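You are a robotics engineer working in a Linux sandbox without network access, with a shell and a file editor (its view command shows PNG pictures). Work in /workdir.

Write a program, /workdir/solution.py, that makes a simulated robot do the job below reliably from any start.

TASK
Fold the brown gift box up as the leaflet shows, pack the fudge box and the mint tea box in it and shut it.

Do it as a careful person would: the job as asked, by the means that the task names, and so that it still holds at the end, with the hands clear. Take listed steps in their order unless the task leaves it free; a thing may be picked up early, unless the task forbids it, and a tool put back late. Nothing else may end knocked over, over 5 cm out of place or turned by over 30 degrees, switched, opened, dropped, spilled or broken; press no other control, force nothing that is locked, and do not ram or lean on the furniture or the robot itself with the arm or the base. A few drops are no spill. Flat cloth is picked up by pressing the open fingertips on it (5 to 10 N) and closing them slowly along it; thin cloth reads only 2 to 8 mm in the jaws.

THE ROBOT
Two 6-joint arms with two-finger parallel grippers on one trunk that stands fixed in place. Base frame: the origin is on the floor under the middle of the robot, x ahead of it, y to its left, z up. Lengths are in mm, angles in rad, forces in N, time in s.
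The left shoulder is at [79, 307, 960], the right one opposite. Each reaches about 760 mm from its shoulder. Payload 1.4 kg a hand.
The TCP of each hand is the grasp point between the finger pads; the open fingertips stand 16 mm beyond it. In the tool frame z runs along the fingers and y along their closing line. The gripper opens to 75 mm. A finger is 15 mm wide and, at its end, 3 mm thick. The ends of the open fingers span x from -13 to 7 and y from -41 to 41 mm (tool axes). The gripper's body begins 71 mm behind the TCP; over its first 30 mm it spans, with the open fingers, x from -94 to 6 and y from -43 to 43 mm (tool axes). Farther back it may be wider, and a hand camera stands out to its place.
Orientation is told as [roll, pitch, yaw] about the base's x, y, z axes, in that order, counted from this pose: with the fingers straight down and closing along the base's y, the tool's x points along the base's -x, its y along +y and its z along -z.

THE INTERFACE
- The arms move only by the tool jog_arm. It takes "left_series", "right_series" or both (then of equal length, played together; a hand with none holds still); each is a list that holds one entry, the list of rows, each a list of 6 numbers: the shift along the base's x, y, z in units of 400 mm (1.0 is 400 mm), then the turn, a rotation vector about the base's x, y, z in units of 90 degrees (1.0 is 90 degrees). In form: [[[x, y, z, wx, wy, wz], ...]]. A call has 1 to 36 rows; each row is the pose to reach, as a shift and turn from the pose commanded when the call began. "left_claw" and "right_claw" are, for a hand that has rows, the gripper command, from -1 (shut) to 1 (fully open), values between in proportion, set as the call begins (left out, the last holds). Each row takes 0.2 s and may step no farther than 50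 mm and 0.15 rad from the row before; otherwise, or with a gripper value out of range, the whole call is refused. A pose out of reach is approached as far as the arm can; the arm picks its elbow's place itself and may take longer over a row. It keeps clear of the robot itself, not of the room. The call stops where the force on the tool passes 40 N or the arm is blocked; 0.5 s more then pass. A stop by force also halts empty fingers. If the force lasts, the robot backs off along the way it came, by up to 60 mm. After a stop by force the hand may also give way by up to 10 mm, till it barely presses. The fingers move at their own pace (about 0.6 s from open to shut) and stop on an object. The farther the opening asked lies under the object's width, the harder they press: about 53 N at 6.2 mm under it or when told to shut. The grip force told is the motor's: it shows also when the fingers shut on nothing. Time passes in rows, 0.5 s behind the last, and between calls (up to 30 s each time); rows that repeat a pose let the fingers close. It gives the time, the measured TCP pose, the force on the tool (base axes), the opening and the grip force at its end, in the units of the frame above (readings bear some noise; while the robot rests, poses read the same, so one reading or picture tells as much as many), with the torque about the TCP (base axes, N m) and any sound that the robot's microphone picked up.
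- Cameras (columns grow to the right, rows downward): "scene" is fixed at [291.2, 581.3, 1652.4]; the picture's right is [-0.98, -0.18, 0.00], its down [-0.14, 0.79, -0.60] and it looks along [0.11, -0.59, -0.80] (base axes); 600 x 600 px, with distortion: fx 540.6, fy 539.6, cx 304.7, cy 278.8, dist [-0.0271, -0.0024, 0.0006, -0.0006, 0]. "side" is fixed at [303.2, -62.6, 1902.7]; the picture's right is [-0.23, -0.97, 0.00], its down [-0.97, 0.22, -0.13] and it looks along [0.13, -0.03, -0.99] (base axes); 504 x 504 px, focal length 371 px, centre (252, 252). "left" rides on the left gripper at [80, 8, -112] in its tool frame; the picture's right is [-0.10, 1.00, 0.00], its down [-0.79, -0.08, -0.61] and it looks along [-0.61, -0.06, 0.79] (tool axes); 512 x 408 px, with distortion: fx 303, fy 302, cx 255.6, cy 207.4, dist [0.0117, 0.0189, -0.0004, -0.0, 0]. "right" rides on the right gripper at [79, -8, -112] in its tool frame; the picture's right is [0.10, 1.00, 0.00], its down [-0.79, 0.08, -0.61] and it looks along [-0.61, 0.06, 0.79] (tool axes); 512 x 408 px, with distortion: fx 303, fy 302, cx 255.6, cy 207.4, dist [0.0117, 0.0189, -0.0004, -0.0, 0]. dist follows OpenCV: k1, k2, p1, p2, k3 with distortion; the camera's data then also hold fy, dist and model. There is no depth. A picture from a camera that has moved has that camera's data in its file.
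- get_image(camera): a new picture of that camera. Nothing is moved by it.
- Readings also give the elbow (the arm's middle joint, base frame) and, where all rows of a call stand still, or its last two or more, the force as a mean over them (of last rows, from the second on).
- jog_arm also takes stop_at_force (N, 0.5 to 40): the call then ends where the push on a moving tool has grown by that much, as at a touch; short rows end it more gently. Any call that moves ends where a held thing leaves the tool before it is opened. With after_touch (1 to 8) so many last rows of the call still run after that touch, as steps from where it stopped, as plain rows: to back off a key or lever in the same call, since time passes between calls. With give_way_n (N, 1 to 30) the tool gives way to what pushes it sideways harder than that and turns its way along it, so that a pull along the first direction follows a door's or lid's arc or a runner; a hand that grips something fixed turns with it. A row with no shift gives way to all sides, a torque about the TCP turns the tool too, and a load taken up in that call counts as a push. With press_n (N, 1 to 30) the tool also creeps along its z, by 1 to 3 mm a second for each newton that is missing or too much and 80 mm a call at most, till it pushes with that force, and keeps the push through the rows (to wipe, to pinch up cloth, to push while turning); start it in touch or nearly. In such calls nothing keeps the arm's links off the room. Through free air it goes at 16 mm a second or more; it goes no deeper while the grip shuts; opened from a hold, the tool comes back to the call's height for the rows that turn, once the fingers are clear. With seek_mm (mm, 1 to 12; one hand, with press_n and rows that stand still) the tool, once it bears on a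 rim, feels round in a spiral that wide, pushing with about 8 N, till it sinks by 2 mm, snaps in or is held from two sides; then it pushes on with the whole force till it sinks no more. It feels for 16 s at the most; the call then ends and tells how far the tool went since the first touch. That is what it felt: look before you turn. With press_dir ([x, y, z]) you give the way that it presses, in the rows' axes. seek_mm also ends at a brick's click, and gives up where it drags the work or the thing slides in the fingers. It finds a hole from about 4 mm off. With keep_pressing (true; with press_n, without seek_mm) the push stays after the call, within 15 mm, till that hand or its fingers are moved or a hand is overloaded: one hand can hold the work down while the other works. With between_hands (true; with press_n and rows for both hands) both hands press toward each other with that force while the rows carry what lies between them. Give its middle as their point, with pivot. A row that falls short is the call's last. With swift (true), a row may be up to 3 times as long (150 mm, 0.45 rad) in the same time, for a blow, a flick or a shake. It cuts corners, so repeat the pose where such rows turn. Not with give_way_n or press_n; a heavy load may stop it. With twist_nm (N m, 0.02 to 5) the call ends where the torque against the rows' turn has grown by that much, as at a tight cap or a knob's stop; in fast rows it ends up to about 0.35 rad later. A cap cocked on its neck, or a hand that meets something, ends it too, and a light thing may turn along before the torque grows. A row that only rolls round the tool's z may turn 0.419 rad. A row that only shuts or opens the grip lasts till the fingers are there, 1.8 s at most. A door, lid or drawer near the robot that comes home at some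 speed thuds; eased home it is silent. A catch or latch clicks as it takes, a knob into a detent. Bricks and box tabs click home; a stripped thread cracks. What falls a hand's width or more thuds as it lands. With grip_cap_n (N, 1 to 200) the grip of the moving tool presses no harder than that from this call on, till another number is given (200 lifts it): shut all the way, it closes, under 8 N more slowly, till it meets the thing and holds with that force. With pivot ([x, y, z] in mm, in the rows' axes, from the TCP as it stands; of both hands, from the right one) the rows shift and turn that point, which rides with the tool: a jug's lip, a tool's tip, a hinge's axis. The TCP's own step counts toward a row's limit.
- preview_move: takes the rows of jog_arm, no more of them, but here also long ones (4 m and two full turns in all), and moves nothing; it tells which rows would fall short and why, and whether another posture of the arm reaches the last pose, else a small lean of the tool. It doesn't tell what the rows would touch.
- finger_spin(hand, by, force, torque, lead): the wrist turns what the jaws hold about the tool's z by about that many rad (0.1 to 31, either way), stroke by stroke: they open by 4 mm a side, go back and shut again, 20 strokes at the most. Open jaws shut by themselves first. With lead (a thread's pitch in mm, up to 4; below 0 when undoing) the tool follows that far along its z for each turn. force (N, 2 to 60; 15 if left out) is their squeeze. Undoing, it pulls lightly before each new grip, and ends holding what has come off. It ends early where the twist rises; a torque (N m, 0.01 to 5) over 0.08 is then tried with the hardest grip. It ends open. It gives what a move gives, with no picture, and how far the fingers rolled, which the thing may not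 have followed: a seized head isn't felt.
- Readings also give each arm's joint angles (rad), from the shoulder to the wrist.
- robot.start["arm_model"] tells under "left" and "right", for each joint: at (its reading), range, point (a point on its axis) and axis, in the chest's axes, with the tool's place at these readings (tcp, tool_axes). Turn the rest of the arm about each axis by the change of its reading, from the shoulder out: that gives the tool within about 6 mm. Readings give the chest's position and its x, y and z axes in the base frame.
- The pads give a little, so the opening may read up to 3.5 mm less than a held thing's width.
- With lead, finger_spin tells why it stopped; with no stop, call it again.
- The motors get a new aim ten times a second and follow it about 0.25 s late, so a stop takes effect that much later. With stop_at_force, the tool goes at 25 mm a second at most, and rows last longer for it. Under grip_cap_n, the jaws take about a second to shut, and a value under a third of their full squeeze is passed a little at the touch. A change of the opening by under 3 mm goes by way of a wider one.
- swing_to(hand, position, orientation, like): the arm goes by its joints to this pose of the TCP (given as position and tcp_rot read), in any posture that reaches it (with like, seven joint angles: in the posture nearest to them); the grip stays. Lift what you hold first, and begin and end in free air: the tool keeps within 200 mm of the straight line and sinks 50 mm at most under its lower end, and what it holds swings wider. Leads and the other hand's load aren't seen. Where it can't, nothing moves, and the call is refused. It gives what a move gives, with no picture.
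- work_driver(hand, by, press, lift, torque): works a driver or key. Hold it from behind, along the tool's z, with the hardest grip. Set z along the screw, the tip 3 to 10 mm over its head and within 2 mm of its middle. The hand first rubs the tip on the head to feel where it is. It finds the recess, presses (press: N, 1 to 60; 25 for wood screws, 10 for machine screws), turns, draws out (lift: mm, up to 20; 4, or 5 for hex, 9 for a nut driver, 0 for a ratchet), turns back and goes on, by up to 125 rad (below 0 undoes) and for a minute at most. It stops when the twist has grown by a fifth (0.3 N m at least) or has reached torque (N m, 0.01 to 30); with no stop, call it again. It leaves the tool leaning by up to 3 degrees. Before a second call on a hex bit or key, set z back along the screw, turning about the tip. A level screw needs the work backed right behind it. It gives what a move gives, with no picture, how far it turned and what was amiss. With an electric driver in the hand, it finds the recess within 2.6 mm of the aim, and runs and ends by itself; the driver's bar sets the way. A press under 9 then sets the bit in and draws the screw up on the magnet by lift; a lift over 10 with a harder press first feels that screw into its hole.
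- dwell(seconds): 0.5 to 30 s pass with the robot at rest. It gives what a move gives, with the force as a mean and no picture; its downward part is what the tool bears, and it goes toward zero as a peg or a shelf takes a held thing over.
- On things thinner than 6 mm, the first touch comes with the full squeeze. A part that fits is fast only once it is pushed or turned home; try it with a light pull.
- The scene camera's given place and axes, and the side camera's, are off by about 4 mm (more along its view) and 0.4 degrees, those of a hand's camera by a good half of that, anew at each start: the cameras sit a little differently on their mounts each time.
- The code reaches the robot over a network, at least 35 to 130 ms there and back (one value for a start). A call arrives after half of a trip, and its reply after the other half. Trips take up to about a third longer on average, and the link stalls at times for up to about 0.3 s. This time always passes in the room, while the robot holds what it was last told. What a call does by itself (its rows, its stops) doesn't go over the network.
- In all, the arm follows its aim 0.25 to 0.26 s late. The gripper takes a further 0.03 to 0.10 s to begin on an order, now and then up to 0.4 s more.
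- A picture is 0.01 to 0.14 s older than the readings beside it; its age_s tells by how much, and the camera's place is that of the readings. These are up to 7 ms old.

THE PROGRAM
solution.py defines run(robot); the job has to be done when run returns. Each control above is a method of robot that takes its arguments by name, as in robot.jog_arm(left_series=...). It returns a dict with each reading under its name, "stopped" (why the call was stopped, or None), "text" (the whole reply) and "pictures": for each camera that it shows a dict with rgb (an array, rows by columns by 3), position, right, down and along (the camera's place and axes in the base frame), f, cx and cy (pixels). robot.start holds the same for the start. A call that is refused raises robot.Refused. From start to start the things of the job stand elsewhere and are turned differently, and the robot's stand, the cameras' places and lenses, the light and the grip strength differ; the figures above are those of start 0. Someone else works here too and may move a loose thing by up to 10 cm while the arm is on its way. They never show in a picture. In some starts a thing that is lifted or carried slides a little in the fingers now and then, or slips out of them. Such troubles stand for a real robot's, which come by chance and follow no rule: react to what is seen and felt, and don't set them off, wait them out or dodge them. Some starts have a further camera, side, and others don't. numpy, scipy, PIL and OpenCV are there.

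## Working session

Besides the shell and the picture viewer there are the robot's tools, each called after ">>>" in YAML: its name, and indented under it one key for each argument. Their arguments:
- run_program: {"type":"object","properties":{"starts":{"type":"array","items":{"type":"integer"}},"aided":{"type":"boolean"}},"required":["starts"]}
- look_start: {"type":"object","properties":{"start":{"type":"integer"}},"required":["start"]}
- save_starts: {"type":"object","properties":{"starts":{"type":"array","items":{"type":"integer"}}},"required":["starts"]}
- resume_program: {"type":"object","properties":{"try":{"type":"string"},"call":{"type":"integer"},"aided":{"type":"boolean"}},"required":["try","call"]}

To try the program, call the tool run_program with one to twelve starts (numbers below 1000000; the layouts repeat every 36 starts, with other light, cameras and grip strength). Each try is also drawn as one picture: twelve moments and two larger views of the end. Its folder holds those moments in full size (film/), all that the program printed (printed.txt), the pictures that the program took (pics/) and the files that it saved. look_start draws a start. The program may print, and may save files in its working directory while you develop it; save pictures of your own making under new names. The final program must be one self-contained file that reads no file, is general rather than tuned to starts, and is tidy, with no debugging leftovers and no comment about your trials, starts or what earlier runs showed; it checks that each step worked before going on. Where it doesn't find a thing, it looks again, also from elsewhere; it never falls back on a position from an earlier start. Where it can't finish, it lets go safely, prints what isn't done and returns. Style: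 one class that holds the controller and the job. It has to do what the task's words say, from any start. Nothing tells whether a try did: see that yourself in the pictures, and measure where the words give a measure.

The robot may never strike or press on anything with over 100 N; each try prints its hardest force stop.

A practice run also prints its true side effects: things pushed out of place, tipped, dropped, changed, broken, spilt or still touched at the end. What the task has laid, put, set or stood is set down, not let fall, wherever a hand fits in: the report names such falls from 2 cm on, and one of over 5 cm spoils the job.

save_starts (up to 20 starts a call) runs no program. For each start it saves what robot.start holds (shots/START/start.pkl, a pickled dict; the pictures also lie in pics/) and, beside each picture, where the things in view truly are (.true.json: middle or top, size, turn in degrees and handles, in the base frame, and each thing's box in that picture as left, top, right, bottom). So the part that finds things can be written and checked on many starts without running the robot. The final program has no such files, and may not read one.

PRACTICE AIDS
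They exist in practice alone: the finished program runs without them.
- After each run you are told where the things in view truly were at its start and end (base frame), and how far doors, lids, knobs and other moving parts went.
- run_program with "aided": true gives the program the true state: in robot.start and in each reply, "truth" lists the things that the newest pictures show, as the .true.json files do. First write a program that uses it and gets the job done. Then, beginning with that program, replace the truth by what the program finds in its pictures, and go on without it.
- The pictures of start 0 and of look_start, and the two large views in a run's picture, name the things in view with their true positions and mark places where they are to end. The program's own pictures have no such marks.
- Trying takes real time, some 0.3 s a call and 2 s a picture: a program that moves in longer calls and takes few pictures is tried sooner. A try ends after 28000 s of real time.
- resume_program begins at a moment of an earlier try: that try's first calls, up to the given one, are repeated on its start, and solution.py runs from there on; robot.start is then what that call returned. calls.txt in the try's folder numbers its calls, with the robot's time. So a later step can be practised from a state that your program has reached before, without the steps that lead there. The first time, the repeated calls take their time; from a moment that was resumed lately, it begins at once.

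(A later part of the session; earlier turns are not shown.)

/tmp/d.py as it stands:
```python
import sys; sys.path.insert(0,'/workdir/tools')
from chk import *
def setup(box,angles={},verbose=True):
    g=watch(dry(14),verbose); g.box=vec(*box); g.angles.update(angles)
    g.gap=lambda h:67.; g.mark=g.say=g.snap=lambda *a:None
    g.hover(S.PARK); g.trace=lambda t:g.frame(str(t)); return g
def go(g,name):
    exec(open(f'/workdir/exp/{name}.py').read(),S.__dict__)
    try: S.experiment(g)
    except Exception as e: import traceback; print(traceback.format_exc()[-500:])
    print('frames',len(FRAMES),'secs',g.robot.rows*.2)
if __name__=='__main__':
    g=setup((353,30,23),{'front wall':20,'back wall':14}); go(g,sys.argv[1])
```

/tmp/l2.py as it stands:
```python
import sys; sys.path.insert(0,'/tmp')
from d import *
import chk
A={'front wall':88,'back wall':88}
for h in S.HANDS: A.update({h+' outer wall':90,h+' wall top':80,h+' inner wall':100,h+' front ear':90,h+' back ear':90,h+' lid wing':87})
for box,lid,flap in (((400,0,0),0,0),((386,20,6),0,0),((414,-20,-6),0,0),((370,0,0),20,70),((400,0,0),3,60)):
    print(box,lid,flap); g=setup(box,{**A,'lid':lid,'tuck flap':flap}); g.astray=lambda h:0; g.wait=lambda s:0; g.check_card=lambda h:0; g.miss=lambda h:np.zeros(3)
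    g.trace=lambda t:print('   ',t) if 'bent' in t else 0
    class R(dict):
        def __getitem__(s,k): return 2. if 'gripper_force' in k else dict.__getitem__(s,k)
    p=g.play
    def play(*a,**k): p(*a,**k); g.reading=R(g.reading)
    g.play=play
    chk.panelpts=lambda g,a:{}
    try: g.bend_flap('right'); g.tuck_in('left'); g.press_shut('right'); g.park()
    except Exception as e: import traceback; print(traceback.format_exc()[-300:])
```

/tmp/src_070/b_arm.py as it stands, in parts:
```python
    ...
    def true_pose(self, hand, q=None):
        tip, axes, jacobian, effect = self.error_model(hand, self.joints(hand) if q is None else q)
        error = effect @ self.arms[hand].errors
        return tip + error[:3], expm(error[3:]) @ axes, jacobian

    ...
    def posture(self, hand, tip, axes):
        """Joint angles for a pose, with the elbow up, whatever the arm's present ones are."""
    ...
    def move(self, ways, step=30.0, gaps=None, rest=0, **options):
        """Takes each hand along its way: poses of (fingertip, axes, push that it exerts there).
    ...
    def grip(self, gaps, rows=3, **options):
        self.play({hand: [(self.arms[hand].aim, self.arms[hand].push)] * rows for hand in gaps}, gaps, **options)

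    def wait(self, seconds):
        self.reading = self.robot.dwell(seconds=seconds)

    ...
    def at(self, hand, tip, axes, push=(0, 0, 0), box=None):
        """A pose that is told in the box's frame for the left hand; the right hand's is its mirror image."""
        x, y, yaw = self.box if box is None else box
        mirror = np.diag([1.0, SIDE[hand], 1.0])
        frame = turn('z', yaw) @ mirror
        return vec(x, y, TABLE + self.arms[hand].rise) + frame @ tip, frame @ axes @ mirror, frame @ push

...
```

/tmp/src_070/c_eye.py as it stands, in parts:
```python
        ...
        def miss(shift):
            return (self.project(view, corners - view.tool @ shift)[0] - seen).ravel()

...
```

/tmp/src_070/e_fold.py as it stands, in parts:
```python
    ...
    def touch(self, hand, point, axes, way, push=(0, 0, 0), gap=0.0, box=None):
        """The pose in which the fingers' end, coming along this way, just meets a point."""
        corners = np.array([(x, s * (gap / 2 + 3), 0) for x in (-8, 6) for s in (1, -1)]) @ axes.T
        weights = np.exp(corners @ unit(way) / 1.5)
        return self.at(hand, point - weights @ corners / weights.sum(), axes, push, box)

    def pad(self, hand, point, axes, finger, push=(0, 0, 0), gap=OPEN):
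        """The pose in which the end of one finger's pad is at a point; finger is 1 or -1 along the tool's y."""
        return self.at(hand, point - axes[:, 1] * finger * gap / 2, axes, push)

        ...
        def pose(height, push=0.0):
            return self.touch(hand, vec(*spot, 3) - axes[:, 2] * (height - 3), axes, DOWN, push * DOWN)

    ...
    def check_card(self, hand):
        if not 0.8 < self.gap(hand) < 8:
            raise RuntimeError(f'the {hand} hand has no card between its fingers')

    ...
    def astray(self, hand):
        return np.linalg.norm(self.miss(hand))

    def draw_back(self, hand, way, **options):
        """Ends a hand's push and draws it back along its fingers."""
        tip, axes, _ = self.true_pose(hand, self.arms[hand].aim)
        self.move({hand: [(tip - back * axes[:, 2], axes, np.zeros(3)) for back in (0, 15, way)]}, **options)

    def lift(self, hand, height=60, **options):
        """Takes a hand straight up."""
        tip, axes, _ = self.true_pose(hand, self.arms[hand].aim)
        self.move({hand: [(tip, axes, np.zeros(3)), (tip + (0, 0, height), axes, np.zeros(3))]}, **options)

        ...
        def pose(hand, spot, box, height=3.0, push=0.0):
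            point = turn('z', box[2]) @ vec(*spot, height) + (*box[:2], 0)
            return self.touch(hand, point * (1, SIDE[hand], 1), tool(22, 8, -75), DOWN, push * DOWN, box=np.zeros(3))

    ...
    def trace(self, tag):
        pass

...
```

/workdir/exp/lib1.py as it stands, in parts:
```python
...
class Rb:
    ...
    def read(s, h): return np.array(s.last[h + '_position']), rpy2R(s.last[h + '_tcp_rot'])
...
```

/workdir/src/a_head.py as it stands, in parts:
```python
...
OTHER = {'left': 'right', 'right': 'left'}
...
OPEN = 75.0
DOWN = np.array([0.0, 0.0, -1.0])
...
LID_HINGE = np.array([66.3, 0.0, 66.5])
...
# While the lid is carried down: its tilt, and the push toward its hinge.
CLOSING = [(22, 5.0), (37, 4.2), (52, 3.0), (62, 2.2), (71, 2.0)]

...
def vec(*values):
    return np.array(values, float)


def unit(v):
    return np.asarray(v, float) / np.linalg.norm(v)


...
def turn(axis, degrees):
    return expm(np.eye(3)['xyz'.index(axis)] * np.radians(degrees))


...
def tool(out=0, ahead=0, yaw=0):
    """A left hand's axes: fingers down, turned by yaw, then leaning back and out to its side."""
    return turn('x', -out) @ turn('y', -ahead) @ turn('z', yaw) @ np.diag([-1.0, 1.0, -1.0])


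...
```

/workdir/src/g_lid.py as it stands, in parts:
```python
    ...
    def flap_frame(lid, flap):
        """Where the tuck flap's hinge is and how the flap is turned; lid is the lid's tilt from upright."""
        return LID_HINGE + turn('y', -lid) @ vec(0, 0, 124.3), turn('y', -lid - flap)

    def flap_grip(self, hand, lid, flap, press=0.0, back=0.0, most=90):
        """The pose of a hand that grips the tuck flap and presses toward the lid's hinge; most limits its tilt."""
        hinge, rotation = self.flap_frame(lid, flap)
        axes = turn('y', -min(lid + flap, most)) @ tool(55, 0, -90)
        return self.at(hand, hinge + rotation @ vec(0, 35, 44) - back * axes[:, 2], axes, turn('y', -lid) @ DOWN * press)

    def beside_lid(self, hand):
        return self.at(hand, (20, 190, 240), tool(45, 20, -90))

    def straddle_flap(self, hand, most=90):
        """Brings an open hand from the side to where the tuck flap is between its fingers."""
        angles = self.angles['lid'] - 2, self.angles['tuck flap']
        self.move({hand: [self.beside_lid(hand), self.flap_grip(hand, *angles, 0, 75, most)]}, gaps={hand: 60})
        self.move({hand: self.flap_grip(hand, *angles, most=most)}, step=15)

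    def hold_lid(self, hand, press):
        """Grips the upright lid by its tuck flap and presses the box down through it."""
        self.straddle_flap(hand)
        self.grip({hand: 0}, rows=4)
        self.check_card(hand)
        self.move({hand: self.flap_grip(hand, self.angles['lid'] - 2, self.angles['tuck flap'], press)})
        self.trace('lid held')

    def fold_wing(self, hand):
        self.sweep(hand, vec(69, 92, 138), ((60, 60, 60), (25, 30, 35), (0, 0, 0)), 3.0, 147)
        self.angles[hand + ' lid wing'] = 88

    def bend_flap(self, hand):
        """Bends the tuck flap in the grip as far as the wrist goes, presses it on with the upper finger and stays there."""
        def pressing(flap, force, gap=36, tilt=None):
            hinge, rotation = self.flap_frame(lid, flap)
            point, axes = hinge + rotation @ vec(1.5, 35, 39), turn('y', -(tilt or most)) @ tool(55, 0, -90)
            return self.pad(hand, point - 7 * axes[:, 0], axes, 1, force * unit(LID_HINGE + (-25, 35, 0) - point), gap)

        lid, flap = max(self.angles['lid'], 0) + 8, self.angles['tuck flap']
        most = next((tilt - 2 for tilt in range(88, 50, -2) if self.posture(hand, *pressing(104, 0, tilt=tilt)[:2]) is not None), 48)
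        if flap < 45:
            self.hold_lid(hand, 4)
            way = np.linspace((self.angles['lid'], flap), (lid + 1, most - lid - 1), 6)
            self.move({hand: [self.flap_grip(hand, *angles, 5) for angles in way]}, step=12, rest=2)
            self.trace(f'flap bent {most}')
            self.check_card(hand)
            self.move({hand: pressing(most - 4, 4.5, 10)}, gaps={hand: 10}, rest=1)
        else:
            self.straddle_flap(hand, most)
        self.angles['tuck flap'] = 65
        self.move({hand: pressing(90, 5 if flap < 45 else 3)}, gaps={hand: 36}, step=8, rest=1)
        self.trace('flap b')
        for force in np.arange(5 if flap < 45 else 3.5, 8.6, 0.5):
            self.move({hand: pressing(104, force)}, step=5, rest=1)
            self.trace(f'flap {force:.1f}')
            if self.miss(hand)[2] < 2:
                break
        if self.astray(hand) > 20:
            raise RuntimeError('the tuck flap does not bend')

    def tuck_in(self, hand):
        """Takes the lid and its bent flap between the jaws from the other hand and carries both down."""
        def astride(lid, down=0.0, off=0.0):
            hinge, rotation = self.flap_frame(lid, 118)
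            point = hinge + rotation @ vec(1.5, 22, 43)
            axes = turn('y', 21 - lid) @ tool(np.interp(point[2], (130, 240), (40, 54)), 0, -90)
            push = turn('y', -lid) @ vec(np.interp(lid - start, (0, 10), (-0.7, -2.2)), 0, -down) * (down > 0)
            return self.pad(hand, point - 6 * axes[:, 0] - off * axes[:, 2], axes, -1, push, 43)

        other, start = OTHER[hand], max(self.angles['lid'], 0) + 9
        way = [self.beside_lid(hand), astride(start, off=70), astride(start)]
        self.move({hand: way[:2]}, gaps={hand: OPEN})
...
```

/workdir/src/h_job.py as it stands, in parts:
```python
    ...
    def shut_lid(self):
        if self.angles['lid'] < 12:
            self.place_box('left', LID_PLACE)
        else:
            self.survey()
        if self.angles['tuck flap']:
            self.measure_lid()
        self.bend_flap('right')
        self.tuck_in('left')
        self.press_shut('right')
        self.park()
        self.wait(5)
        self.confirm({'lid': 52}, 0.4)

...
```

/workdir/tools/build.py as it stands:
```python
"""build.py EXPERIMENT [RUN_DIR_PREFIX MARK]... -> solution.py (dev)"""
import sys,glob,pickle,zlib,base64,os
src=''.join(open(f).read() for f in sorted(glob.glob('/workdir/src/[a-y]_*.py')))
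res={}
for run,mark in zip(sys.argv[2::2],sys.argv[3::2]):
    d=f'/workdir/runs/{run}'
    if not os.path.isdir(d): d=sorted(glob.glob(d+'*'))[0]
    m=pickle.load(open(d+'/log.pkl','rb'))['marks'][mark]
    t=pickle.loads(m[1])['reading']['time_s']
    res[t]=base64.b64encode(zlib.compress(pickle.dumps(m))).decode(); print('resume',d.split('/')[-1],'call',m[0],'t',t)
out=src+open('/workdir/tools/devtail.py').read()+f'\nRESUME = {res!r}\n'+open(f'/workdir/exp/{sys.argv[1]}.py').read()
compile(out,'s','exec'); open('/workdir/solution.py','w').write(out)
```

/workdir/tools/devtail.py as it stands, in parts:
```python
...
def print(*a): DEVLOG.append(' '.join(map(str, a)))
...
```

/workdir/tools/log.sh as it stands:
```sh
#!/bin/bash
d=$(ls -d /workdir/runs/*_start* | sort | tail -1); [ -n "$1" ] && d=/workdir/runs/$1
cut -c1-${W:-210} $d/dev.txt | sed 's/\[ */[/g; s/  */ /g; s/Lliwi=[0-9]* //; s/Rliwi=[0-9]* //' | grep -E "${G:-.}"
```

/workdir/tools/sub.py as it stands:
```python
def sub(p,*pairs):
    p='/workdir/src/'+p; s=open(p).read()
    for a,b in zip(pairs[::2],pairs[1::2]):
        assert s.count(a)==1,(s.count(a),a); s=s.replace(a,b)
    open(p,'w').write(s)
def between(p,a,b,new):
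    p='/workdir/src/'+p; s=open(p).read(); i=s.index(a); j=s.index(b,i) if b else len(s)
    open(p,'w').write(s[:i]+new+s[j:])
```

```bash
cd /workdir && ls runs | tail -14; for r in 070_start14 071_start6 071_start8 071_start2 071_start7; do echo $r; sed -n '/flap b /,$p' runs/$r/dev.txt | grep -vE "EST|SHOWS|^ |==" | sed 's/\[ */[/g; s/  */ /g' | sed -E 's/\|.* (bawa=[0-9]+).*( li=[0-9]+)/| \1\2/; s/ [LR][a-z]+=[0-9]+//g; s/ frwa=[0-9]+//; s/ F\[[^]]*\]//g' | cut -c1-130 | head -14; done
```

```text
067_start14
068_start14
069_start14
070_start14
071_start1
071_start2
071_start23
071_start4
071_start5
071_start6
071_start7
071_start8
072_start14
073_start14
070_start14
#436 flap b L[9 35 184] e[5 4 10] a3 g26.5 | bawa=88 li=11 tufl=77 box[396, -2, 741]-2/0
#437 flap 6.0 L[15 34 177] e[6 3 9] a2 g26.5 | bawa=88 li=8 tufl=97 box[396, -2, 741]-2/0
#438 flap 6.5 L[11 34 171] e[2 3 3] a1 g26.5 | bawa=88 li=12 tufl=110 box[396, -2, 741]-2/0
#439 flap 7.0 L[11 34 168] e[2 3 0] a1 g26.5 | bawa=88 li=12 tufl=116 box[396, -2, 741]-2/0
#445 creased L[-26 101 188] e[-4 4 -15] a3 g49.7 | bawa=88 tufl=69 box[396, -2, 741]-2/0
#471 2 (65, 37) 58 0.1 L[57 17 218] e[1 -2 1] a1 g57.5 | bawa=88 li=3 tufl=72 box[396, -2, 741]-2/0
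#472 6 (90, 34) 58 0.2 L[45 18 197] e[-2 0 3] a0 g57.5 | bawa=88 li=6 tufl=95 box[396, -2, 741]-2/0
#473 5 (113, 36) 58 0.6 L[51 17 174] e[0 -1 -2] a0 g57.6 | bawa=88 tufl=121 box[396, -2, 741]-2/0
#474 14 (118, 43) 43 2.0 L[33 18 161] e[9 0 1] a2 g43.4 | bawa=88 li=9 tufl=129 box[396, -2, 741]-2/0
#476 24 (118, 43) 43 1.4 L[10 18 153] e[0 0 0] a1 g43.1 | bawa=91 li=16 tufl=130 box[391, -2, 741]-2/0
#477 38 (118, 43) 43 2.0 L[-9 17 137] e[1 0 1] a1 g43.2 | bawa=91 li=31 tufl=131 box[391, -2, 741]-2/0
#478 52 (118, 43) 43 2.3 L[-24 19 117] e[0 1 2] a1 g43.3 | bawa=91 li=46 tufl=130 box[391, -2, 741]-2/0
#479 62 (118, 43) 43 2.6 L[-33 18 97] e[-2 0 -2] a1 g43.3 | bawa=91 li=61 tufl=130 box[391, -2, 741]-2/0
#480 71 (118, 43) 43 0.3 L[-39 19 79] e[-3 2 -4] a2 g42.7 | bawa=91 li=73 tufl=128 box[390, -1, 741]-2/0
071_start6
#499 flap b L[6 35 176] e[3 4 2] a1 g26.1 | bawa=87 li=12 tufl=92 box[397, -8, 741]-2/0
#500 flap 6.0 L[12 35 166] e[3 4 -3] a1 g26.1 | bawa=87 li=11 tufl=114 box[397, -8, 741]-2/0
#505 creased L[-21 98 213] e[1 1 5] a1 g49.4 | bawa=87 li=2 tufl=67 box[397, -8, 741]-2/0
#529 1 (65, 37) 58 0.0 L[60 17 220] e[2 -1 3] a1 g57.4 | bawa=87 li=3 tufl=69 box[397, -8, 741]-2/0
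#530 5 (90, 34) 58 0.1 L[48 18 196] e[-2 0 1] a1 g57.4 | bawa=87 li=7 tufl=94 box[397, -8, 741]-2/0
#531 4 (113, 36) 58 0.7 L[49 18 172] e[-5 1 -4] a1 g57.7 | bawa=87 tufl=118 box[397, -8, 741]-2/0
#533 13 (118, 43) 43 2.5 L[32 18 162] e[5 0 0] a1 g43.2 | bawa=89 li=10 tufl=126 box[398, -9, 741]-1/0
#535 24 (118, 43) 43 1.5 L[5 19 151] e[-4 2 -1] a2 g42.9 | bawa=91 li=18 tufl=130 box[388, -7, 741]-2/0
#536 38 (118, 43) 43 1.4 L[-13 19 135] e[-3 1 -1] a1 g42.9 | bawa=91 li=32 tufl=131 box[388, -7, 741]-2/0
#537 52 (118, 43) 43 2.0 L[-27 19 116] e[-3 2 1] a1 g42.9 | bawa=91 li=47 tufl=131 box[388, -7, 741]-2/0
#538 62 (118, 43) 43 3.0 L[-34 19 95] e[-3 2 -4] a2 g43.1 | bawa=91 li=61 tufl=132 box[388, -7, 741]-2/0
#539 71 (118, 43) 43 1.0 L[-39 20 78] e[-4 3 -6] a2 g42.7 | bawa=91 li=73 tufl=130 box[388, -7, 741]-2/0
#541 taken L[-38 21 78] e[-3 3 -6] a2 g42.6 R[-31 55 96] e[-2 4 -2] a1 g0.1 | bawa=91 li=75 tufl=132 box[389, -7, 741]-2/0
#542 let go L[-74 60 124] e[2 -2 6] a1 g48.7 R[-28 53 96] e[1 2 -2] a1 g0.1 | bawa=91 li=74 tufl=100 box[394, -6, 741]-5/0
071_start8
#562 flap b L[8 34 182] e[5 3 8] a2 g26.2 | bawa=87 li=13 tufl=86 box[397, -6, 741]4/0
#563 flap 6.0 L[13 35 169] e[4 4 0] a1 g26.2 | bawa=87 li=12 tufl=114 box[397, -6, 741]4/0
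#568 creased L[-19 98 214] e[4 1 7] a1 g49.5 | bawa=87 li=3 tufl=67 box[397, -6, 741]4/0
#592 2 (65, 37) 58 0.1 L[58 17 219] e[1 -1 1] a1 g57.9 | bawa=87 li=6 tufl=72 box[397, -6, 741]4/0
#593 6 (90, 34) 58 0.1 L[46 17 195] e[-3 -1 1] a1 g57.9 | bawa=87 li=8 tufl=96 box[397, -6, 741]4/0
#594 5 (113, 36) 58 0.3 L[51 19 173] e[-2 1 -3] a1 g57.6 | bawa=87 li=4 tufl=119 box[397, -6, 741]4/0
#597 14 (118, 43) 43 2.7 L[35 17 165] e[9 0 4] a2 g43.1 | bawa=88 li=10 tufl=126 box[397, -6, 741]4/0
#599 24 (118, 43) 43 3.1 L[9 17 151] e[-1 -1 -1] a0 g43.3 | bawa=91 li=21 tufl=128 box[395, -6, 741]4/0
#600 38 (118, 43) 43 2.2 L[-10 17 135] e[0 0 -1] a0 g43.3 | bawa=91 li=36 tufl=128 box[395, -6, 741]4/0
#601 52 (118, 43) 43 2.7 L[-24 18 115] e[0 1 0] a1 g43.3 | bawa=91 li=51 tufl=127 box[394, -5, 741]4/0
#602 62 (118, 43) 43 2.6 L[-36 18 92] e[-5 1 -7] a2 g43.3 | bawa=91 li=67 tufl=123 box[394, -5, 741]4/0
#603 71 (118, 43) 43 0.0 L[-35 17 84] e[0 -1 1] a1 g43.1 | bawa=91 li=72 tufl=123 box[399, -6, 741]4/0
#605 taken L[-35 16 84] e[0 -1 1] a0 g42.6 R[-19 49 101] e[10 -2 3] a2 g0.1 | bawa=91 li=72 tufl=123 box[399, -6, 741]4/0
#606 let go L[-76 60 120] e[0 -2 2] a1 g49.4 R[-20 50 100] e[9 -1 2] a2 g0.1 | bawa=91 li=71 tufl=100 box[393, -2, 741]1/0
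071_start2
#514 flap b L[10 36 185] e[7 5 11] a3 g26.2 | bawa=87 li=10 tufl=78 box[401, 3, 741]-1/0
#515 flap 6.0 L[17 36 176] e[8 5 8] a3 g26.1 | bawa=87 li=8 tufl=102 box[401, 3, 741]-1/0
#516 flap 6.5 L[14 35 175] e[5 4 6] a2 g26.1 | bawa=87 li=9 tufl=108 box[401, 3, 741]-1/0
#517 flap 7.0 L[13 36 171] e[5 5 2] a2 g26.2 | bawa=87 li=10 tufl=116 box[401, 3, 741]-1/0
#518 flap 7.5 L[13 35 170] e[4 4 1] a2 g26.4 | bawa=87 li=10 tufl=117 box[401, 3, 741]-1/0
#524 creased L[-25 99 192] e[-3 3 -15] a2 g49.6 | bawa=87 tufl=69 box[401, 3, 741]-1/0
#550 0 (65, 37) 58 0.1 L[60 18 220] e[1 0 3] a0 g57.6 | bawa=87 li=3 tufl=70 box[401, 3, 741]-1/0
#551 4 (90, 34) 58 0.1 L[50 18 197] e[-1 0 3] a1 g57.6 | bawa=87 li=6 tufl=93 box[401, 3, 741]-1/0
#552 3 (113, 36) 58 0.6 L[51 19 171] e[-4 1 -5] a1 g57.8 | bawa=87 tufl=120 box[401, 3, 741]-1/0
#554 12 (118, 43) 43 1.9 L[33 19 161] e[6 2 -1] a1 g43.0 | bawa=88 li=8 tufl=128 box[401, 3, 741]-1/0
#555 24 (118, 43) 43 1.8 L[7 21 150] e[-2 3 -2] a1 g43.1 | bawa=91 li=19 tufl=129 box[398, 4, 741]0/0
#556 38 (118, 43) 43 2.9 L[-12 20 133] e[-2 3 -3] a1 g43.1 | bawa=91 li=34 tufl=130 box[398, 4, 741]0/0
#557 52 (118, 43) 43 2.5 L[-27 21 112] e[-3 4 -3] a1 g43.1 | bawa=91 li=49 tufl=129 box[398, 4, 741]0/0
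#558 62 (118, 43) 43 2.3 L[-36 21 90] e[-5 3 -9] a2 g43.2 | bawa=91 li=66 tufl=127 box[398, 4, 741]0/0
071_start7
#531 flap b L[9 34 182] e[5 3 9] a3 g26.8 | bawa=87 li=11 tufl=78 box[399, 1, 741]-2/0
#532 flap 6.0 L[15 34 177] e[5 3 9] a3 g26.8 | bawa=87 li=8 tufl=94 box[399, 1, 741]-2/0
#533 flap 6.5 L[12 35 172] e[2 4 4] a2 g26.8 | bawa=87 li=11 tufl=107 box[399, 1, 741]-2/0
#534 flap 7.0 L[12 35 168] e[3 4 -1] a1 g26.8 | bawa=87 li=11 tufl=116 box[399, 1, 741]-2/0
#539 creased L[-21 98 203] e[1 2 -1] a1 g50.8 | bawa=87 tufl=57 box[399, 1, 741]-2/0
#563 -1 (65, 37) 58 0.1 L[64 17 221] e[0 -1 3] a1 g58.1 | bawa=87 li=3 tufl=67 box[399, 1, 741]-2/0
#564 3 (90, 34) 58 0.5 L[50 19 196] e[-5 1 2] a1 g58.1 | bawa=87 li=6 tufl=95 box[399, 1, 741]-2/0
#565 2 (113, 36) 58 1.0 L[54 18 172] e[-4 0 -4] a1 g58.3 | bawa=87 tufl=122 box[399, 1, 741]-2/0
#566 11 (118, 43) 43 1.2 L[35 19 161] e[4 1 -2] a1 g43.4 | bawa=88 li=7 tufl=131 box[397, 2, 741]-2/0
#567 24 (118, 43) 43 1.6 L[6 20 149] e[-3 2 -3] a1 g43.1 | bawa=91 li=18 tufl=134 box[389, 3, 741]-2/0
#568 38 (118, 43) 43 1.7 L[-10 19 134] e[0 2 -2] a0 g43.0 | bawa=91 li=31 tufl=134 box[389, 3, 741]-2/0
#569 52 (118, 43) 43 2.0 L[-24 19 115] e[0 2 0] a0 g43.0 | bawa=91 li=45 tufl=135 box[389, 3, 741]-2/0
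#570 62 (118, 43) 43 2.8 L[-32 19 97] e[-1 1 -2] a1 g43.0 | bawa=91 li=59 tufl=134 box[389, 3, 741]-2/0
#572 71 (118, 43) 43 1.2 L[-37 19 78] e[-2 1 -5] a1 g42.9 | bawa=91 li=72 tufl=132 box[391, 2, 741]-2/0
```

```bash
cd /workdir && python3 - <<'EOF'
import sys; sys.path.insert(0,'tools')
from sub import *
between('g_lid.py',"    def beside_lid(self","    def fold_wing(",
'''    def beside_lid(self, hand):
        return self.at(hand, (20, 190, 240), tool(45, 20, -90))

    def steepest(self, hand, pose):
        """The largest tilt, less a margin, at which a hand reaches pose(tilt)."""
        return next((tilt - 2 for tilt in range(88, 30, -2) if self.posture(hand, *pose(tilt)[:2]) is not None), 30)

    def hold_lid(self, hand, press):
        """Grips the open lid by its tuck flap and presses the box down through it."""
        angles = self.angles['lid'] - 2, self.angles['tuck flap']
        most = self.steepest(hand, lambda tilt: self.flap_grip(hand, *angles, 0, 75, tilt + 4))
        self.move({hand: [self.beside_lid(hand), self.flap_grip(hand, *angles, 0, 75, most)]}, gaps={hand: OPEN})
        self.move({hand: self.flap_grip(hand, *angles, 0, 0, most)}, step=15)
        self.grip({hand: 0}, rows=4)
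        self.check_card(hand)
        self.move({hand: self.flap_grip(hand, *angles, press, 0, most)})
        self.trace('lid held')

''')
between('g_lid.py',"    def bend_flap(self",None,
'''    def bend_flap(self, hand):
        """Bends the tuck flap in the grip as far as the wrist goes, presses it on with the upper finger and stays there."""
        def pressing(flap, tilt, force=0.0, gap=36):
            hinge, rotation = self.flap_frame(8, flap)
            point, axes = hinge + rotation @ vec(1.5, 35, 39), turn('y', -tilt) @ tool(55, 0, -90)
            return self.pad(hand, point - 7 * axes[:, 0], axes, 1, force * unit(LID_HINGE + (-25, 35, 0) - point), gap)

        most = self.steepest(hand, lambda tilt: pressing(104, tilt))
        self.hold_lid(hand, 4)
        start = self.angles['lid'], min(self.angles['tuck flap'], 50)
        if start[0] > 6:
            start = -9, 50
            self.move({hand: self.flap_grip(hand, *start, 6)}, step=12, rest=4)
            self.trace('lid raised')
        self.angles.update({'lid': 0, 'tuck flap': 65})
        self.move({hand: [self.flap_grip(hand, *angles, 5) for angles in np.linspace(start, (9, most - 9), 6)]}, step=12, rest=2)
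        self.trace(f'flap bent {most}')
        self.check_card(hand)
        self.move({hand: pressing(most - 4, most, 4.5, 10)}, gaps={hand: 10}, rest=1)
        self.move({hand: pressing(90, most, 4.5)}, gaps={hand: 36}, step=8, rest=1)
        self.trace('flap b')
        for force in np.arange(4.5, 8.6, 0.5):
            self.move({hand: pressing(102, most, force)}, step=5, rest=1)
            self.trace(f'flap {force:.1f}')
            if self.miss(hand)[2] < 3:
                break
        if self.astray(hand) > 20:
            raise RuntimeError('the tuck flap does not bend')

    def astride_lid(self, hand, lid, down=0.0, off=0.0):
        """The pose of a hand that has the lid and its folded flap between its jaws and pushes toward the lid's hinge."""
        hinge, rotation = self.flap_frame(lid, 115)
        point = hinge + rotation @ vec(1.5, 22, 43)
        axes = turn('y', 21 - lid) @ tool(np.interp(point[2], (130, 240), (40, 54)), 0, -90)
        push = turn('y', -lid) @ vec(np.interp(lid, (10, 20), (-0.9, -2.4)), 0, -down) * (down > 0)
        return self.pad(hand, point - 6 * axes[:, 0] - off * axes[:, 2], axes, -1, push, 43)

    def take_lid(self, hand):
        """Takes the lid and its folded flap over from the other hand, which then holds the box down by a side wall."""
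        def on_wall(height, press=0.0):
            axes = tool(56, 12, -90)
            return self.at(other, vec(-48, 100, height) - axes @ vec(7, 0, -24), axes, press * DOWN)

        other = OTHER[hand]
        self.move({hand: [self.beside_lid(hand), self.astride_lid(hand, 10, off=70)]}, gaps={hand: OPEN})
        self.move({hand: self.astride_lid(hand, 10)}, step=12)
        self.trace('astride')
        tip, axes, push = *self.true_pose(other, self.arms[other].aim)[:2], self.arms[other].push
        for down, share, gap in ((0, 0.6, OPEN), (0, 0.6, 43), (3, 0, 43)):
            self.move({hand: self.astride_lid(hand, 10, down), other: (tip, axes, share * push)}, gaps={hand: gap}, rest=1)
            self.trace('handed')
        self.move({other: [(tip - back * axes[:, 2], turn('y', ease) @ axes, np.zeros(3)) for back, ease in ((25, 6), (90, 30))]},
                  step=12)
        self.move({other: [on_wall(110), on_wall(78)]}, gaps={other: 0}, step=20)
        self.move({other: [on_wall(68), on_wall(68, 6)]}, step=6, rest=1)
        self.trace('box held')

    def lower_lid(self, hand):
        """Carries the lid down between the jaws till its flap is inside the front wall."""
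        other, way = OTHER[hand], [self.beside_lid(hand), self.astride_lid(hand, 10, off=70), self.astride_lid(hand, 10)]
        for lid, down in CLOSING:
            if lid > 35 and self.arms[other].push.any():
                self.lift(other, 15)
                self.draw_back(other, 70)
            self.move({hand: self.astride_lid(hand, lid, down)}, step=8, rest=1)
            way.append(self.astride_lid(hand, lid))
            squeeze = self.reading[hand + '_gripper_force']
            self.trace(f'{lid:.0f} ({squeeze})')
            if self.astray(hand) > 17 or squeeze > 20:
                self.move({hand: way[::-1]}, step=12, gaps={hand: OPEN})
                self.angles['lid'] = 0.5 * (lid - 13)
                raise RuntimeError('the tuck flap slipped from the fingers')

    def press_shut(self, hand):
        """Takes the nearly shut lid over from the other hand and presses it home."""
        def on_lid(lid, force=0.0, off=0.0):
            fold = turn('y', -lid)
            return self.touch(hand, LID_HINGE + fold @ vec(1.5 + off, 55, 100), tool(46, -5, -90), -fold[:, 0], force * DOWN)

        other = OTHER[hand]
        self.move({hand: [self.at(hand, (-15, 170, 180), tool(46, -5, -90)), on_lid(62, off=25), on_lid(62)]}, gaps={hand: 0})
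        self.move({hand: [on_lid(68, 1), on_lid(75, 3.5)]}, step=6, rest=1)
        self.trace('taken')
        self.draw_back(other, 40, step=10, gaps={other: 49})
        self.draw_back(other, 50, step=15, gaps={other: OPEN})
        self.trace('let go')
        self.move({hand: [on_lid(82, 4.5), on_lid(90, 6), on_lid(91, 9)]}, step=5, rest=2)
        self.trace('shut')
        self.wait(6)
        self.move({hand: [on_lid(90), on_lid(90, off=50)]}, step=8, rest=1)
        self.angles.update({'lid': 90, 'tuck flap': 90})
''')
sub('a_head.py',"CLOSING = [(22, 5.0), (37, 4.2), (52, 3.0), (62, 2.2), (71, 2.0)]","CLOSING = [(20, 2.5), (32, 2.8), (44, 2.8), (54, 2.5), (62, 2.2), (71, 2.0)]")
sub('h_job.py',"        self.tuck_in('left')\n","        self.take_lid('left')\n        self.lower_lid('left')\n")
EOF
sed -i "s/g.tuck_in('left')/g.take_lid('left'); g.lower_lid('left')/; s/((370,0,0),20,70)/((370,0,0),20,70),((400,0,0),40,80)/" /tmp/l2.py; python3 /tmp/l2.py 2>&1 | cut -c1-200 | tail -60
```

```text
(400, 0, 0) 0 0
call 1 hover<setup : joint 7 r4
    flap bent 72
call 29 play<draw_back : joint 7 l3
call 32 play<park : joint 7 l3
(386, 20, 6) 0 0
call 1 hover<setup : joint 7 r4
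call 2 play<hold_lid : joint 7 r4
    flap bent 74
call 9 play<bend_flap : joint 7 r4
call 12 play<take_lid : joint 7 r4
call 13 play<take_lid : joint 7 r4
call 14 play<take_lid : joint 7 r4
call 29 play<draw_back : joint 4 l3
call 32 play<park : joint 4 l3
(414, -20, -6) 0 0
call 1 hover<setup : joint 7 r4
    flap bent 72
call 10 play<take_lid : joint 3 l4
call 11 play<take_lid : joint 7 l4
(370, 0, 0) 20 70
call 1 hover<setup : joint 7 r4
    flap bent 70
call 30 play<draw_back : joint 3 l3
call 33 play<park : joint 3 l3
(400, 0, 0) 40 80
call 1 hover<setup : joint 7 r4
call 2 play<hold_lid : joint 8 r3
    flap bent 72
call 30 play<draw_back : joint 7 l3
call 33 play<park : joint 7 l3
(400, 0, 0) 3 60
call 1 hover<setup : joint 7 r4
    flap bent 72
call 29 play<draw_back : joint 7 l3
call 32 play<park : joint 7 l3
```

```bash
cd /workdir && sed -i 's/off=70/off=60/g; s/self.draw_back(other, 50, step=15, gaps={other: OPEN})/self.draw_back(other, 35, step=15, gaps={other: OPEN})/' src/g_lid.py && python3 tools/build.py lid 047_start14 wings
```

```text
resume 047_start14 call 421 t 707.9
```

>>> resume_program:
  try: "047_start14"
  call: 421
  aided: true

```text
start 14: the program ran to its end; ended at 791 s after 52 calls; force stops 0; side effects: none; picture: runs/074_start14/film.png
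truly, at the start (base frame, mm): brown gift box middle [305.0, -44.0, 741.0], turned -75.0 degrees; fudge box middle [209.0, 333.0, 750.0], turned -4.0 degrees; brown gift box inside top [309.0, -43.0, 743.0], turned -75.0 degrees; mint tea box middle [247.0, -374.0, 750.0], turned 145.0 degrees; brown gift box left outer wall middle [268.0, 87.0, 741.0], turned to 0.0 degrees (shut 90.0, open 0.0); brown gift box left back ear middle [362.0, 105.0, 741.0], turned to 0.0 degrees (shut 90.0, open 0.0); brown gift box left wall top middle [259.0, 122.0, 741.0], turned to 0.0 degrees (shut 90.0, open 0.0); brown gift box left inner wall middle [249.0, 156.0, 741.0], turned to 0.0 degrees (shut 90.0, open 0.0); brown gift box back wall middle [398.0, -18.0, 741.0], turned to -0.0 degrees (shut 90.0, open 0.0); brown gift box left front ear middle [179.0, 55.0, 741.0], turned to -0.0 degrees (shut 90.0, open 0.0); brown gift box left lid wing middle [459.0, 119.0, 741.0], turned to 0.0 degrees (shut 90.0, open 0.0); brown gift box right front ear middle [247.0, -193.0, 741.0], turned to -0.0 degrees (shut 90.0, open 0.0); brown gift box right outer wall middle [341.0, -175.0, 741.0], turned to 0.0 degrees (shut 90.0, open 0.0); brown gift box right wall top middle [351.0, -210.0, 741.0], turned to 0.0 degrees (shut 90.0, open 0.0); brown gift box front wall middle [212.0, -70.0, 741.0], turned to 0.0 degrees (shut 90.0, open 0.0); brown gift box lid middle [489.0, 7.0, 741.0], turned to -0.0 degrees (shut 90.0, open 0.0)
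truly, at the end (base frame, mm): brown gift box middle [318.0, 72.0, 741.0], turned -111.0 degrees; fudge box middle [337.0, 114.0, 753.0], turned -19.0 degrees; brown gift box inside top [321.0, 71.0, 743.0], turned -111.0 degrees; mint tea box middle [310.0, 30.0, 753.0], turned 160.0 degrees; brown gift box left lid wing middle [366.0, 157.0, 856.0], turned to 80.1 degrees (shut 90.0, open 0.0); brown gift box left wall top middle [353.0, 166.0, 807.0], turned to 81.1 degrees (shut 90.0, open 0.0); brown gift box left outer wall middle [354.0, 169.0, 774.0], turned to 89.6 degrees (shut 90.0, open 0.0); brown gift box left inner wall middle [352.0, 163.0, 776.0], turned to 98.2 degrees (shut 90.0, open 0.0); box leaflet middle [629.0, -363.0, 873.0], turned -96.0 degrees; brown gift box tuck flap middle [304.0, 78.0, 917.0], turned to 75.3 degrees (shut 90.0, open 0.0); brown gift box lid middle [354.0, 59.0, 864.0], turned to 21.8 degrees (shut 90.0, open 0.0); brown gift box front wall middle [258.0, 95.0, 774.0], turned to 90.0 degrees (shut 90.0, open 0.0); brown gift box back wall middle [377.0, 50.0, 774.0], turned to 91.2 degrees (shut 90.0, open 0.0); brown gift box right lid wing middle [300.0, -19.0, 856.0], turned to 89.6 degrees (shut 90.0, open 0.0); brown gift box right wall top middle [282.0, -21.0, 807.0], turned to 78.7 degrees (shut 90.0, open 0.0); brown gift box right outer wall middle [281.0, -25.0, 774.0], turned to 89.7 degrees (shut 90.0, open 0.0)
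truly, parts that move: brown gift box left outer wall turns from 90 (shut) to 0 (open) degrees: 0 at the start, 0 to 89.6 on the way, 89.6 at the end; brown gift box left back ear turns from 90 (shut) to 0 (open) degrees: 0 at the start, 0 to 0 on the way, 0 at the end; brown gift box left wall top turns from 90 (shut) to 0 (open) degrees: 0 at the start, 0 to 81.6 on the way, 81.1 at the end; brown gift box left inner wall turns from 90 (shut) to 0 (open) degrees: 0 at the start, 0 to 98.2 on the way, 98.2 at the end; brown gift box back wall turns from 90 (shut) to 0 (open) degrees: -0 at the start, -0 to 91.2 on the way, 91.2 at the end; brown gift box left front ear turns from 90 (shut) to 0 (open) degrees: -0 at the start, -0 to -0 on the way, -0 at the end; brown gift box left lid wing turns from 90 (shut) to 0 (open) degrees: 0 at the start, 0 to 88.2 on the way, 80.1 at the end; brown gift box right front ear turns from 90 (shut) to 0 (open) degrees: -0 at the start, -0 to -0 on the way, -0 at the end
[16 #473 confirm<shut_lid: not folded: lid] DIED SystemError('enough')
```

```bash
cd /workdir && tools/log.sh | head -40
```

```text
== 16 call 424 t=711 bawa=88 box[396, -4, 741]-1/0
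 tuck the flap in and shut the lid f[404, 40, 753]-1/0 m[407, -43, 753]178/0
#429 EST 0.45 [399.5 0.7 -1.6] d[1.5 -0.2 -0.3] | bawa=88 box[396, -4, 741]-1/0
#433 lid held R[70 34 231] e[-3 -1 -4] a1 F[-3 0 2] g2.2 | bawa=88 box[395, -4, 742]-1/0
#434 flap bent 74 R[5 34 203] e[0 -1 1] a0 F[-1 0 5] g2.2 | bawa=88 li=12 tufl=64 box[394, -5, 741]-1/0
#436 flap b R[4 33 183] e[4 2 13] a3 F[0 1 7] g36.2 | bawa=88 li=10 tufl=72 box[394, -5, 741]-1/0
#437 flap 4.5 R[8 33 175] e[7 2 13] a4 F[-2 2 7] g35.8 | bawa=88 li=8 tufl=90 box[394, -5, 741]-1/0
#438 flap 5.0 R[6 32 174] e[4 1 12] a3 F[0 1 5] g35.8 | bawa=88 li=10 tufl=94 box[394, -5, 741]-1/0
#439 flap 5.5 R[5 33 165] e[4 2 3] a2 F[-1 0 5] g36.1 | bawa=88 li=11 tufl=109 box[394, -5, 741]-1/0
#440 flap 6.0 R[5 34 164] e[3 2 2] a1 F[0 0 4] g35.9 | bawa=88 li=12 tufl=112 box[394, -5, 741]-1/0
#442 astride L[26 17 166] e[-4 -1 0] a0 F[0 -1 2] g75.2 R[4 34 161] e[3 3 -1] a1 F[-1 0 3] g35.9 | bawa=88 li=12 tufl=115 box[394, -5, 741]-1/0
#443 handed L[29 16 165] e[-2 -2 0] a0 F[-4 1 0] g75.2 R[4 33 164] e[3 2 2] a1 F[0 0 1] g35.8 | bawa=88 li=12 tufl=111 box[394, -5, 741]-1/0
 #444 NOTE ['stopped in row 2 (left hand): the held thing left the tool; the commanded pose is now the measured one']
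#445 handed L[30 20 163] e[0 3 -3] a1 F[-3 1 0] g43.0 R[-1 35 147] e[-3 4 -15] a3 F[-1 0 -2] g35.7 | bawa=87 li=-2 tufl=132 box[374, -2, 741]0/0
#446 handed L[29 19 165] e[-2 2 -1] a1 F[-1 1 2] g43.0 R[1 32 156] e[-1 1 -6] a1 F[-1 -1 -1] g35.5 | bawa=87 li=-2 tufl=131 box[375, -2, 741]1/0
#449 box held L[29 20 164] e[-2 2 -1] a1 F[0 -1 2] g43.1 R[-43 76 63] e[0 -1 3] a0 F[-1 1 8] g0.0 | bawa=87 li=-2 tufl=131 box[375, -2, 741]1/0
#450 20 (0.3) L[3 19 152] e[-11 1 -5] a3 F[3 0 3] g43.0 R[-43 76 63] e[0 -1 3] a0 F[-1 0 8] g0.0 | bawa=91 li=9 tufl=134 box[375, -2, 741]1/0
#451 32 (1.4) L[0 20 142] e[4 3 -2] a1 F[1 0 3] g42.8 R[-43 75 64] e[0 -1 3] a1 F[0 0 7] g0.0 | bawa=91 li=9 tufl=138 box[373, -1, 741]1/0
#454 44 (1.9) L[-17 19 128] e[1 2 0] a0 F[2 0 3] g42.9 R[-55 135 115] e[2 2 1] a1 F[-1 0 -1] g0.0 | bawa=91 li=19 tufl=137 box[365, -1, 741]0/0
#455 54 (2.9) L[-26 19 117] e[2 1 5] a0 F[-2 1 6] g42.9 R[-55 135 115] e[2 2 1] a1 F[0 -1 -1] g0.0 | bawa=91 li=30 tufl=137 box[365, -1, 741]0/0
#456 62 (3.9) L[-28 18 106] e[5 1 7] a1 F[-3 2 8] g43.4 R[-55 135 115] e[2 2 1] a1 F[0 -1 -1] g0.0 | bawa=91 li=41 tufl=136 box[371, -2, 741]-2/0
#457 71 (4.3) L[-30 17 93] e[7 -1 10] a2 F[-2 0 8] g43.3 R[-56 135 115] e[2 2 1] a1 F[0 -1 -1] g0.0 | bawa=91 li=52 tufl=136 box[375, -3, 741]-3/0
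#459 taken L[-30 16 93] e[7 -1 10] a3 F[-2 0 6] g43.3 R[-9 46 105] e[20 -5 7] a5 F[3 0 5] g0.0 | bawa=91 li=52 tufl=136 box[375, -3, 741]-3/0
#461 let go L[-78 62 125] e[4 -3 5] a1 F[1 -1 -2] g75.2 R[-27 56 90] e[1 5 -8] a2 F[0 1 1] g0.0 | bawa=91 li=35 tufl=80 box[331, 19, 741]-7/0
#462 shut L[-80 64 123] e[1 -1 3] a1 F[1 -2 -1] g75.2 R[-32 58 72] e[3 7 1] a2 F[-1 4 13] g0.0 | bawa=91 li=34 tufl=80 box[321, 22, 741]-12/0
#473 EST 0.36 [319.5 80.8 -20.5] d[-80. 80.1 -18.9] | bawa=91 li=22 tufl=75 box[318, 72, 741]-21/0
#473 SHOWS lid 0.08 true 21.8
#473 FAIL confirm<shut_lid L[-37 273 188] e[0 1 1] a0 F[-1 -1 0] g75.2 R[206 378 191] e[0 0 0] a0 F[0 -1 0] g0.0 | bawa=91 li=22 tufl=75 box[318, 72, 741]-21/0
py", line 1750, in run
 try: experiment(g)
 ~~~~~~~~~~^^^
 File "solution.py", line 1763, in experiment
 g.run_from(16)
 ~~~~~~~~~~^^^^
 File "solution.py", line 1737, in run_from
 if not s.attempt(*st): return SUMMARY.append('GAVE UP')
 ~~~~~~~~~^^^^^
 File "solution.py", line 1733, in attempt
 return GiftBoxPacker.attempt(s, what, logged, *a)
 ~~~~~~~~~~~~~~~~~~~~~^^^^^^^^^^^^^^^^^^^^^
```

```bash
cd /workdir && python3 - <<'EOF'
import sys; sys.path.insert(0,'tools')
from sub import *
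sub('g_lid.py',
"""        def pressing(flap, tilt, force=0.0, gap=36):
            hinge, rotation = self.flap_frame(8, flap)
""","""        def pressing(flap, tilt, force=0.0, gap=36, lid=8):
            hinge, rotation = self.flap_frame(lid, flap)
""",
"LID_HINGE + (-25, 35, 0) - point","LID_HINGE + (-3 * lid, 35, 0) - point",
"""            raise RuntimeError('the tuck flap does not bend')
""","""            raise RuntimeError('the tuck flap does not bend')
        self.move({hand: pressing(104, most, 0.8 * force, lid=-1)}, step=6, rest=1)
        self.trace('upright')
""",
"axes = turn('y', 21 - lid) @","axes = turn('y', np.interp(lid, (0, 30), (12, 21)) - lid) @",
"np.interp(lid, (10, 20), (-0.9, -2.4))","np.interp(lid, (0, 12), (0, -2.4))",
"""        for down, share, gap in ((0, 0.6, OPEN), (0, 0.6, 43), (3, 0, 43)):
""","""        for down, share in ((0, 0.8), (2.5, 0)):
""", "(tip, axes, share * push)}, gaps={hand: gap}, rest=1)","(tip, axes, share * push)}, gaps={hand: 43}, rest=1)")
s=open('src/g_lid.py').read().replace("astride_lid(hand, 10","astride_lid(hand, 0"); open('src/g_lid.py','w').write(s)
sub('a_head.py',"CLOSING = [(20, 2.5),","CLOSING = [(12, 2.5), (22, 2.5),")
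EOF
python3 /tmp/l2.py 2>&1 | cut -c1-200 | tail -60; python3 tools/build.py lid 047_start14 wings
```

```text
(400, 0, 0) 0 0
call 1 hover<setup : joint 7 r4
    flap bent 72
(386, 20, 6) 0 0
call 1 hover<setup : joint 7 r4
call 2 play<hold_lid : joint 7 r4
    flap bent 74
call 9 play<bend_flap : joint 7 r4
call 30 play<draw_back : joint 6 l3
call 33 play<park : joint 6 l3
(414, -20, -6) 0 0
call 1 hover<setup : joint 7 r4
    flap bent 72
ine 15, in <module>
    try: g.bend_flap('right'); g.take_lid('left'); g.lower_lid('left'); g.press_shut('right'); g.park()
                               ~~~~~~~~~~^^^^^^^^
  File "sol", line 1390, in take_lid
  File "sol", line 251, in move
RuntimeError: the left arm cannot reach [477.  34. 955.]

(370, 0, 0) 20 70
call 1 hover<setup : joint 7 r4
    flap bent 70
call 31 play<draw_back : joint 5 l3
call 34 play<park : joint 5 l3
(400, 0, 0) 40 80
call 1 hover<setup : joint 7 r4
call 2 play<hold_lid : joint 8 r3
    flap bent 72
(400, 0, 0) 3 60
call 1 hover<setup : joint 7 r4
    flap bent 72
resume 047_start14 call 421 t 707.9
```

```bash
cd /workdir && cat > /tmp/l3.py <<'EOF'
import sys; sys.path.insert(0,'/tmp')
from d import *
g=dry(14); g.leaflet=vec(900,0,0); g.table=(0,0,-2000,0)
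def marg(h,pose):
    q=g.posture(h,*pose[:2])
    if q is None: return ' -- '
    L=g.arms[h].limits; m=np.degrees(np.minimum(q-L[:,0],L[:,1]-q)); return f'{m.argmin()+1}:{m.min():2.0f}'
def ast(lid,tilt,out,off):
    hinge, rotation = g.flap_frame(lid, 115)
    point = hinge + rotation @ vec(1.5, 22, 43)
    axes = turn('y', -tilt) @ tool(out, 0, -90)
    return g.pad('left', point - 6 * axes[:, 0] - off * axes[:, 2], axes, -1, (0,0,0), 43)
for box in ((400,0,0),(414,-20,-6),(414,-20,6),(386,20,6)):
    g.box=vec(*box)
    for out in (40,47,54,60):
        print(box,out,' '.join(f'{t}/{off}[{marg("left",ast(0,t,out,off))}]' for t in (-12,-5) for off in (0,45,60)))
EOF
python3 /tmp/l3.py
```

```text
(400, 0, 0) 40 -12/0[4:22] -12/45[4:10] -12/60[4: 6] -5/0[4:32] -5/45[4:23] -5/60[4:19]
(400, 0, 0) 47 -12/0[4:30] -12/45[4:19] -12/60[4:15] -5/0[4:40] -5/45[4:30] -5/60[4:26]
(400, 0, 0) 54 -12/0[5:35] -12/45[4:27] -12/60[4:23] -5/0[5:38] -5/45[5:36] -5/60[4:33]
(400, 0, 0) 60 -12/0[5:30] -12/45[5:28] -12/60[5:28] -5/0[5:32] -5/45[5:30] -5/60[5:29]
(414, -20, -6) 40 -12/0[4: 4] -12/45[ -- ] -12/60[ -- ] -5/0[4:21] -5/45[4:10] -5/60[4: 5]
(414, -20, -6) 47 -12/0[4:16] -12/45[ -- ] -12/60[ -- ] -5/0[4:29] -5/45[4:18] -5/60[4:14]
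(414, -20, -6) 54 -12/0[4:25] -12/45[4:12] -12/60[4: 7] -5/0[5:36] -5/45[4:25] -5/60[4:21]
(414, -20, -6) 60 -12/0[5:28] -12/45[4:19] -12/60[4:14] -5/0[5:30] -5/45[5:29] -5/60[4:26]
(414, -20, 6) 40 -12/0[4:28] -12/45[4:18] -12/60[4:14] -5/0[4:37] -5/45[4:29] -5/60[4:26]
(414, -20, 6) 47 -12/0[4:39] -12/45[4:29] -12/60[4:25] -5/0[5:47] -5/45[4:39] -5/60[4:35]
(414, -20, 6) 54 -12/0[5:38] -12/45[5:36] -12/60[5:35] -5/0[5:41] -5/45[5:39] -5/60[5:38]
(414, -20, 6) 60 -12/0[5:33] -12/45[5:31] -12/60[5:30] -5/0[5:36] -5/45[5:33] -5/60[5:33]
(386, 20, 6) 40 -12/0[4:32] -12/45[4:21] -12/60[4:18] -5/0[4:41] -5/45[4:31] -5/60[4:28]
(386, 20, 6) 47 -12/0[4:40] -12/45[4:29] -12/60[4:26] -5/0[5:46] -5/45[4:39] -5/60[4:35]
(386, 20, 6) 54 -12/0[5:36] -12/45[5:35] -12/60[4:34] -5/0[5:39] -5/45[5:37] -5/60[5:37]
(386, 20, 6) 60 -12/0[5:31] -12/45[5:29] -12/60[5:28] -5/0[5:34] -5/45[5:31] -5/60[5:31]
```

```bash
cd /workdir && sed -i 's/tool(np.interp(point\[2\], (130, 240), (40, 54)), 0, -90)/tool(np.interp(lid, (0, 50), (48, 40)) + off \/ 6, 0, -90)/' src/g_lid.py && python3 /tmp/l2.py 2>&1 | cut -c1-200 | grep -v hover | tail -60; python3 tools/build.py lid 047_start14 wings
```

```text
(400, 0, 0) 0 0
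    flap bent 72
(386, 20, 6) 0 0
call 2 play<hold_lid : joint 7 r4
    flap bent 74
call 9 play<bend_flap : joint 7 r4
call 30 play<draw_back : joint 6 l3
call 33 play<park : joint 6 l3
(414, -20, -6) 0 0
    flap bent 72
(370, 0, 0) 20 70
    flap bent 70
call 31 play<draw_back : joint 5 l3
call 34 play<park : joint 5 l3
(400, 0, 0) 40 80
call 2 play<hold_lid : joint 8 r3
    flap bent 72
(400, 0, 0) 3 60
    flap bent 72
resume 047_start14 call 421 t 707.9
```

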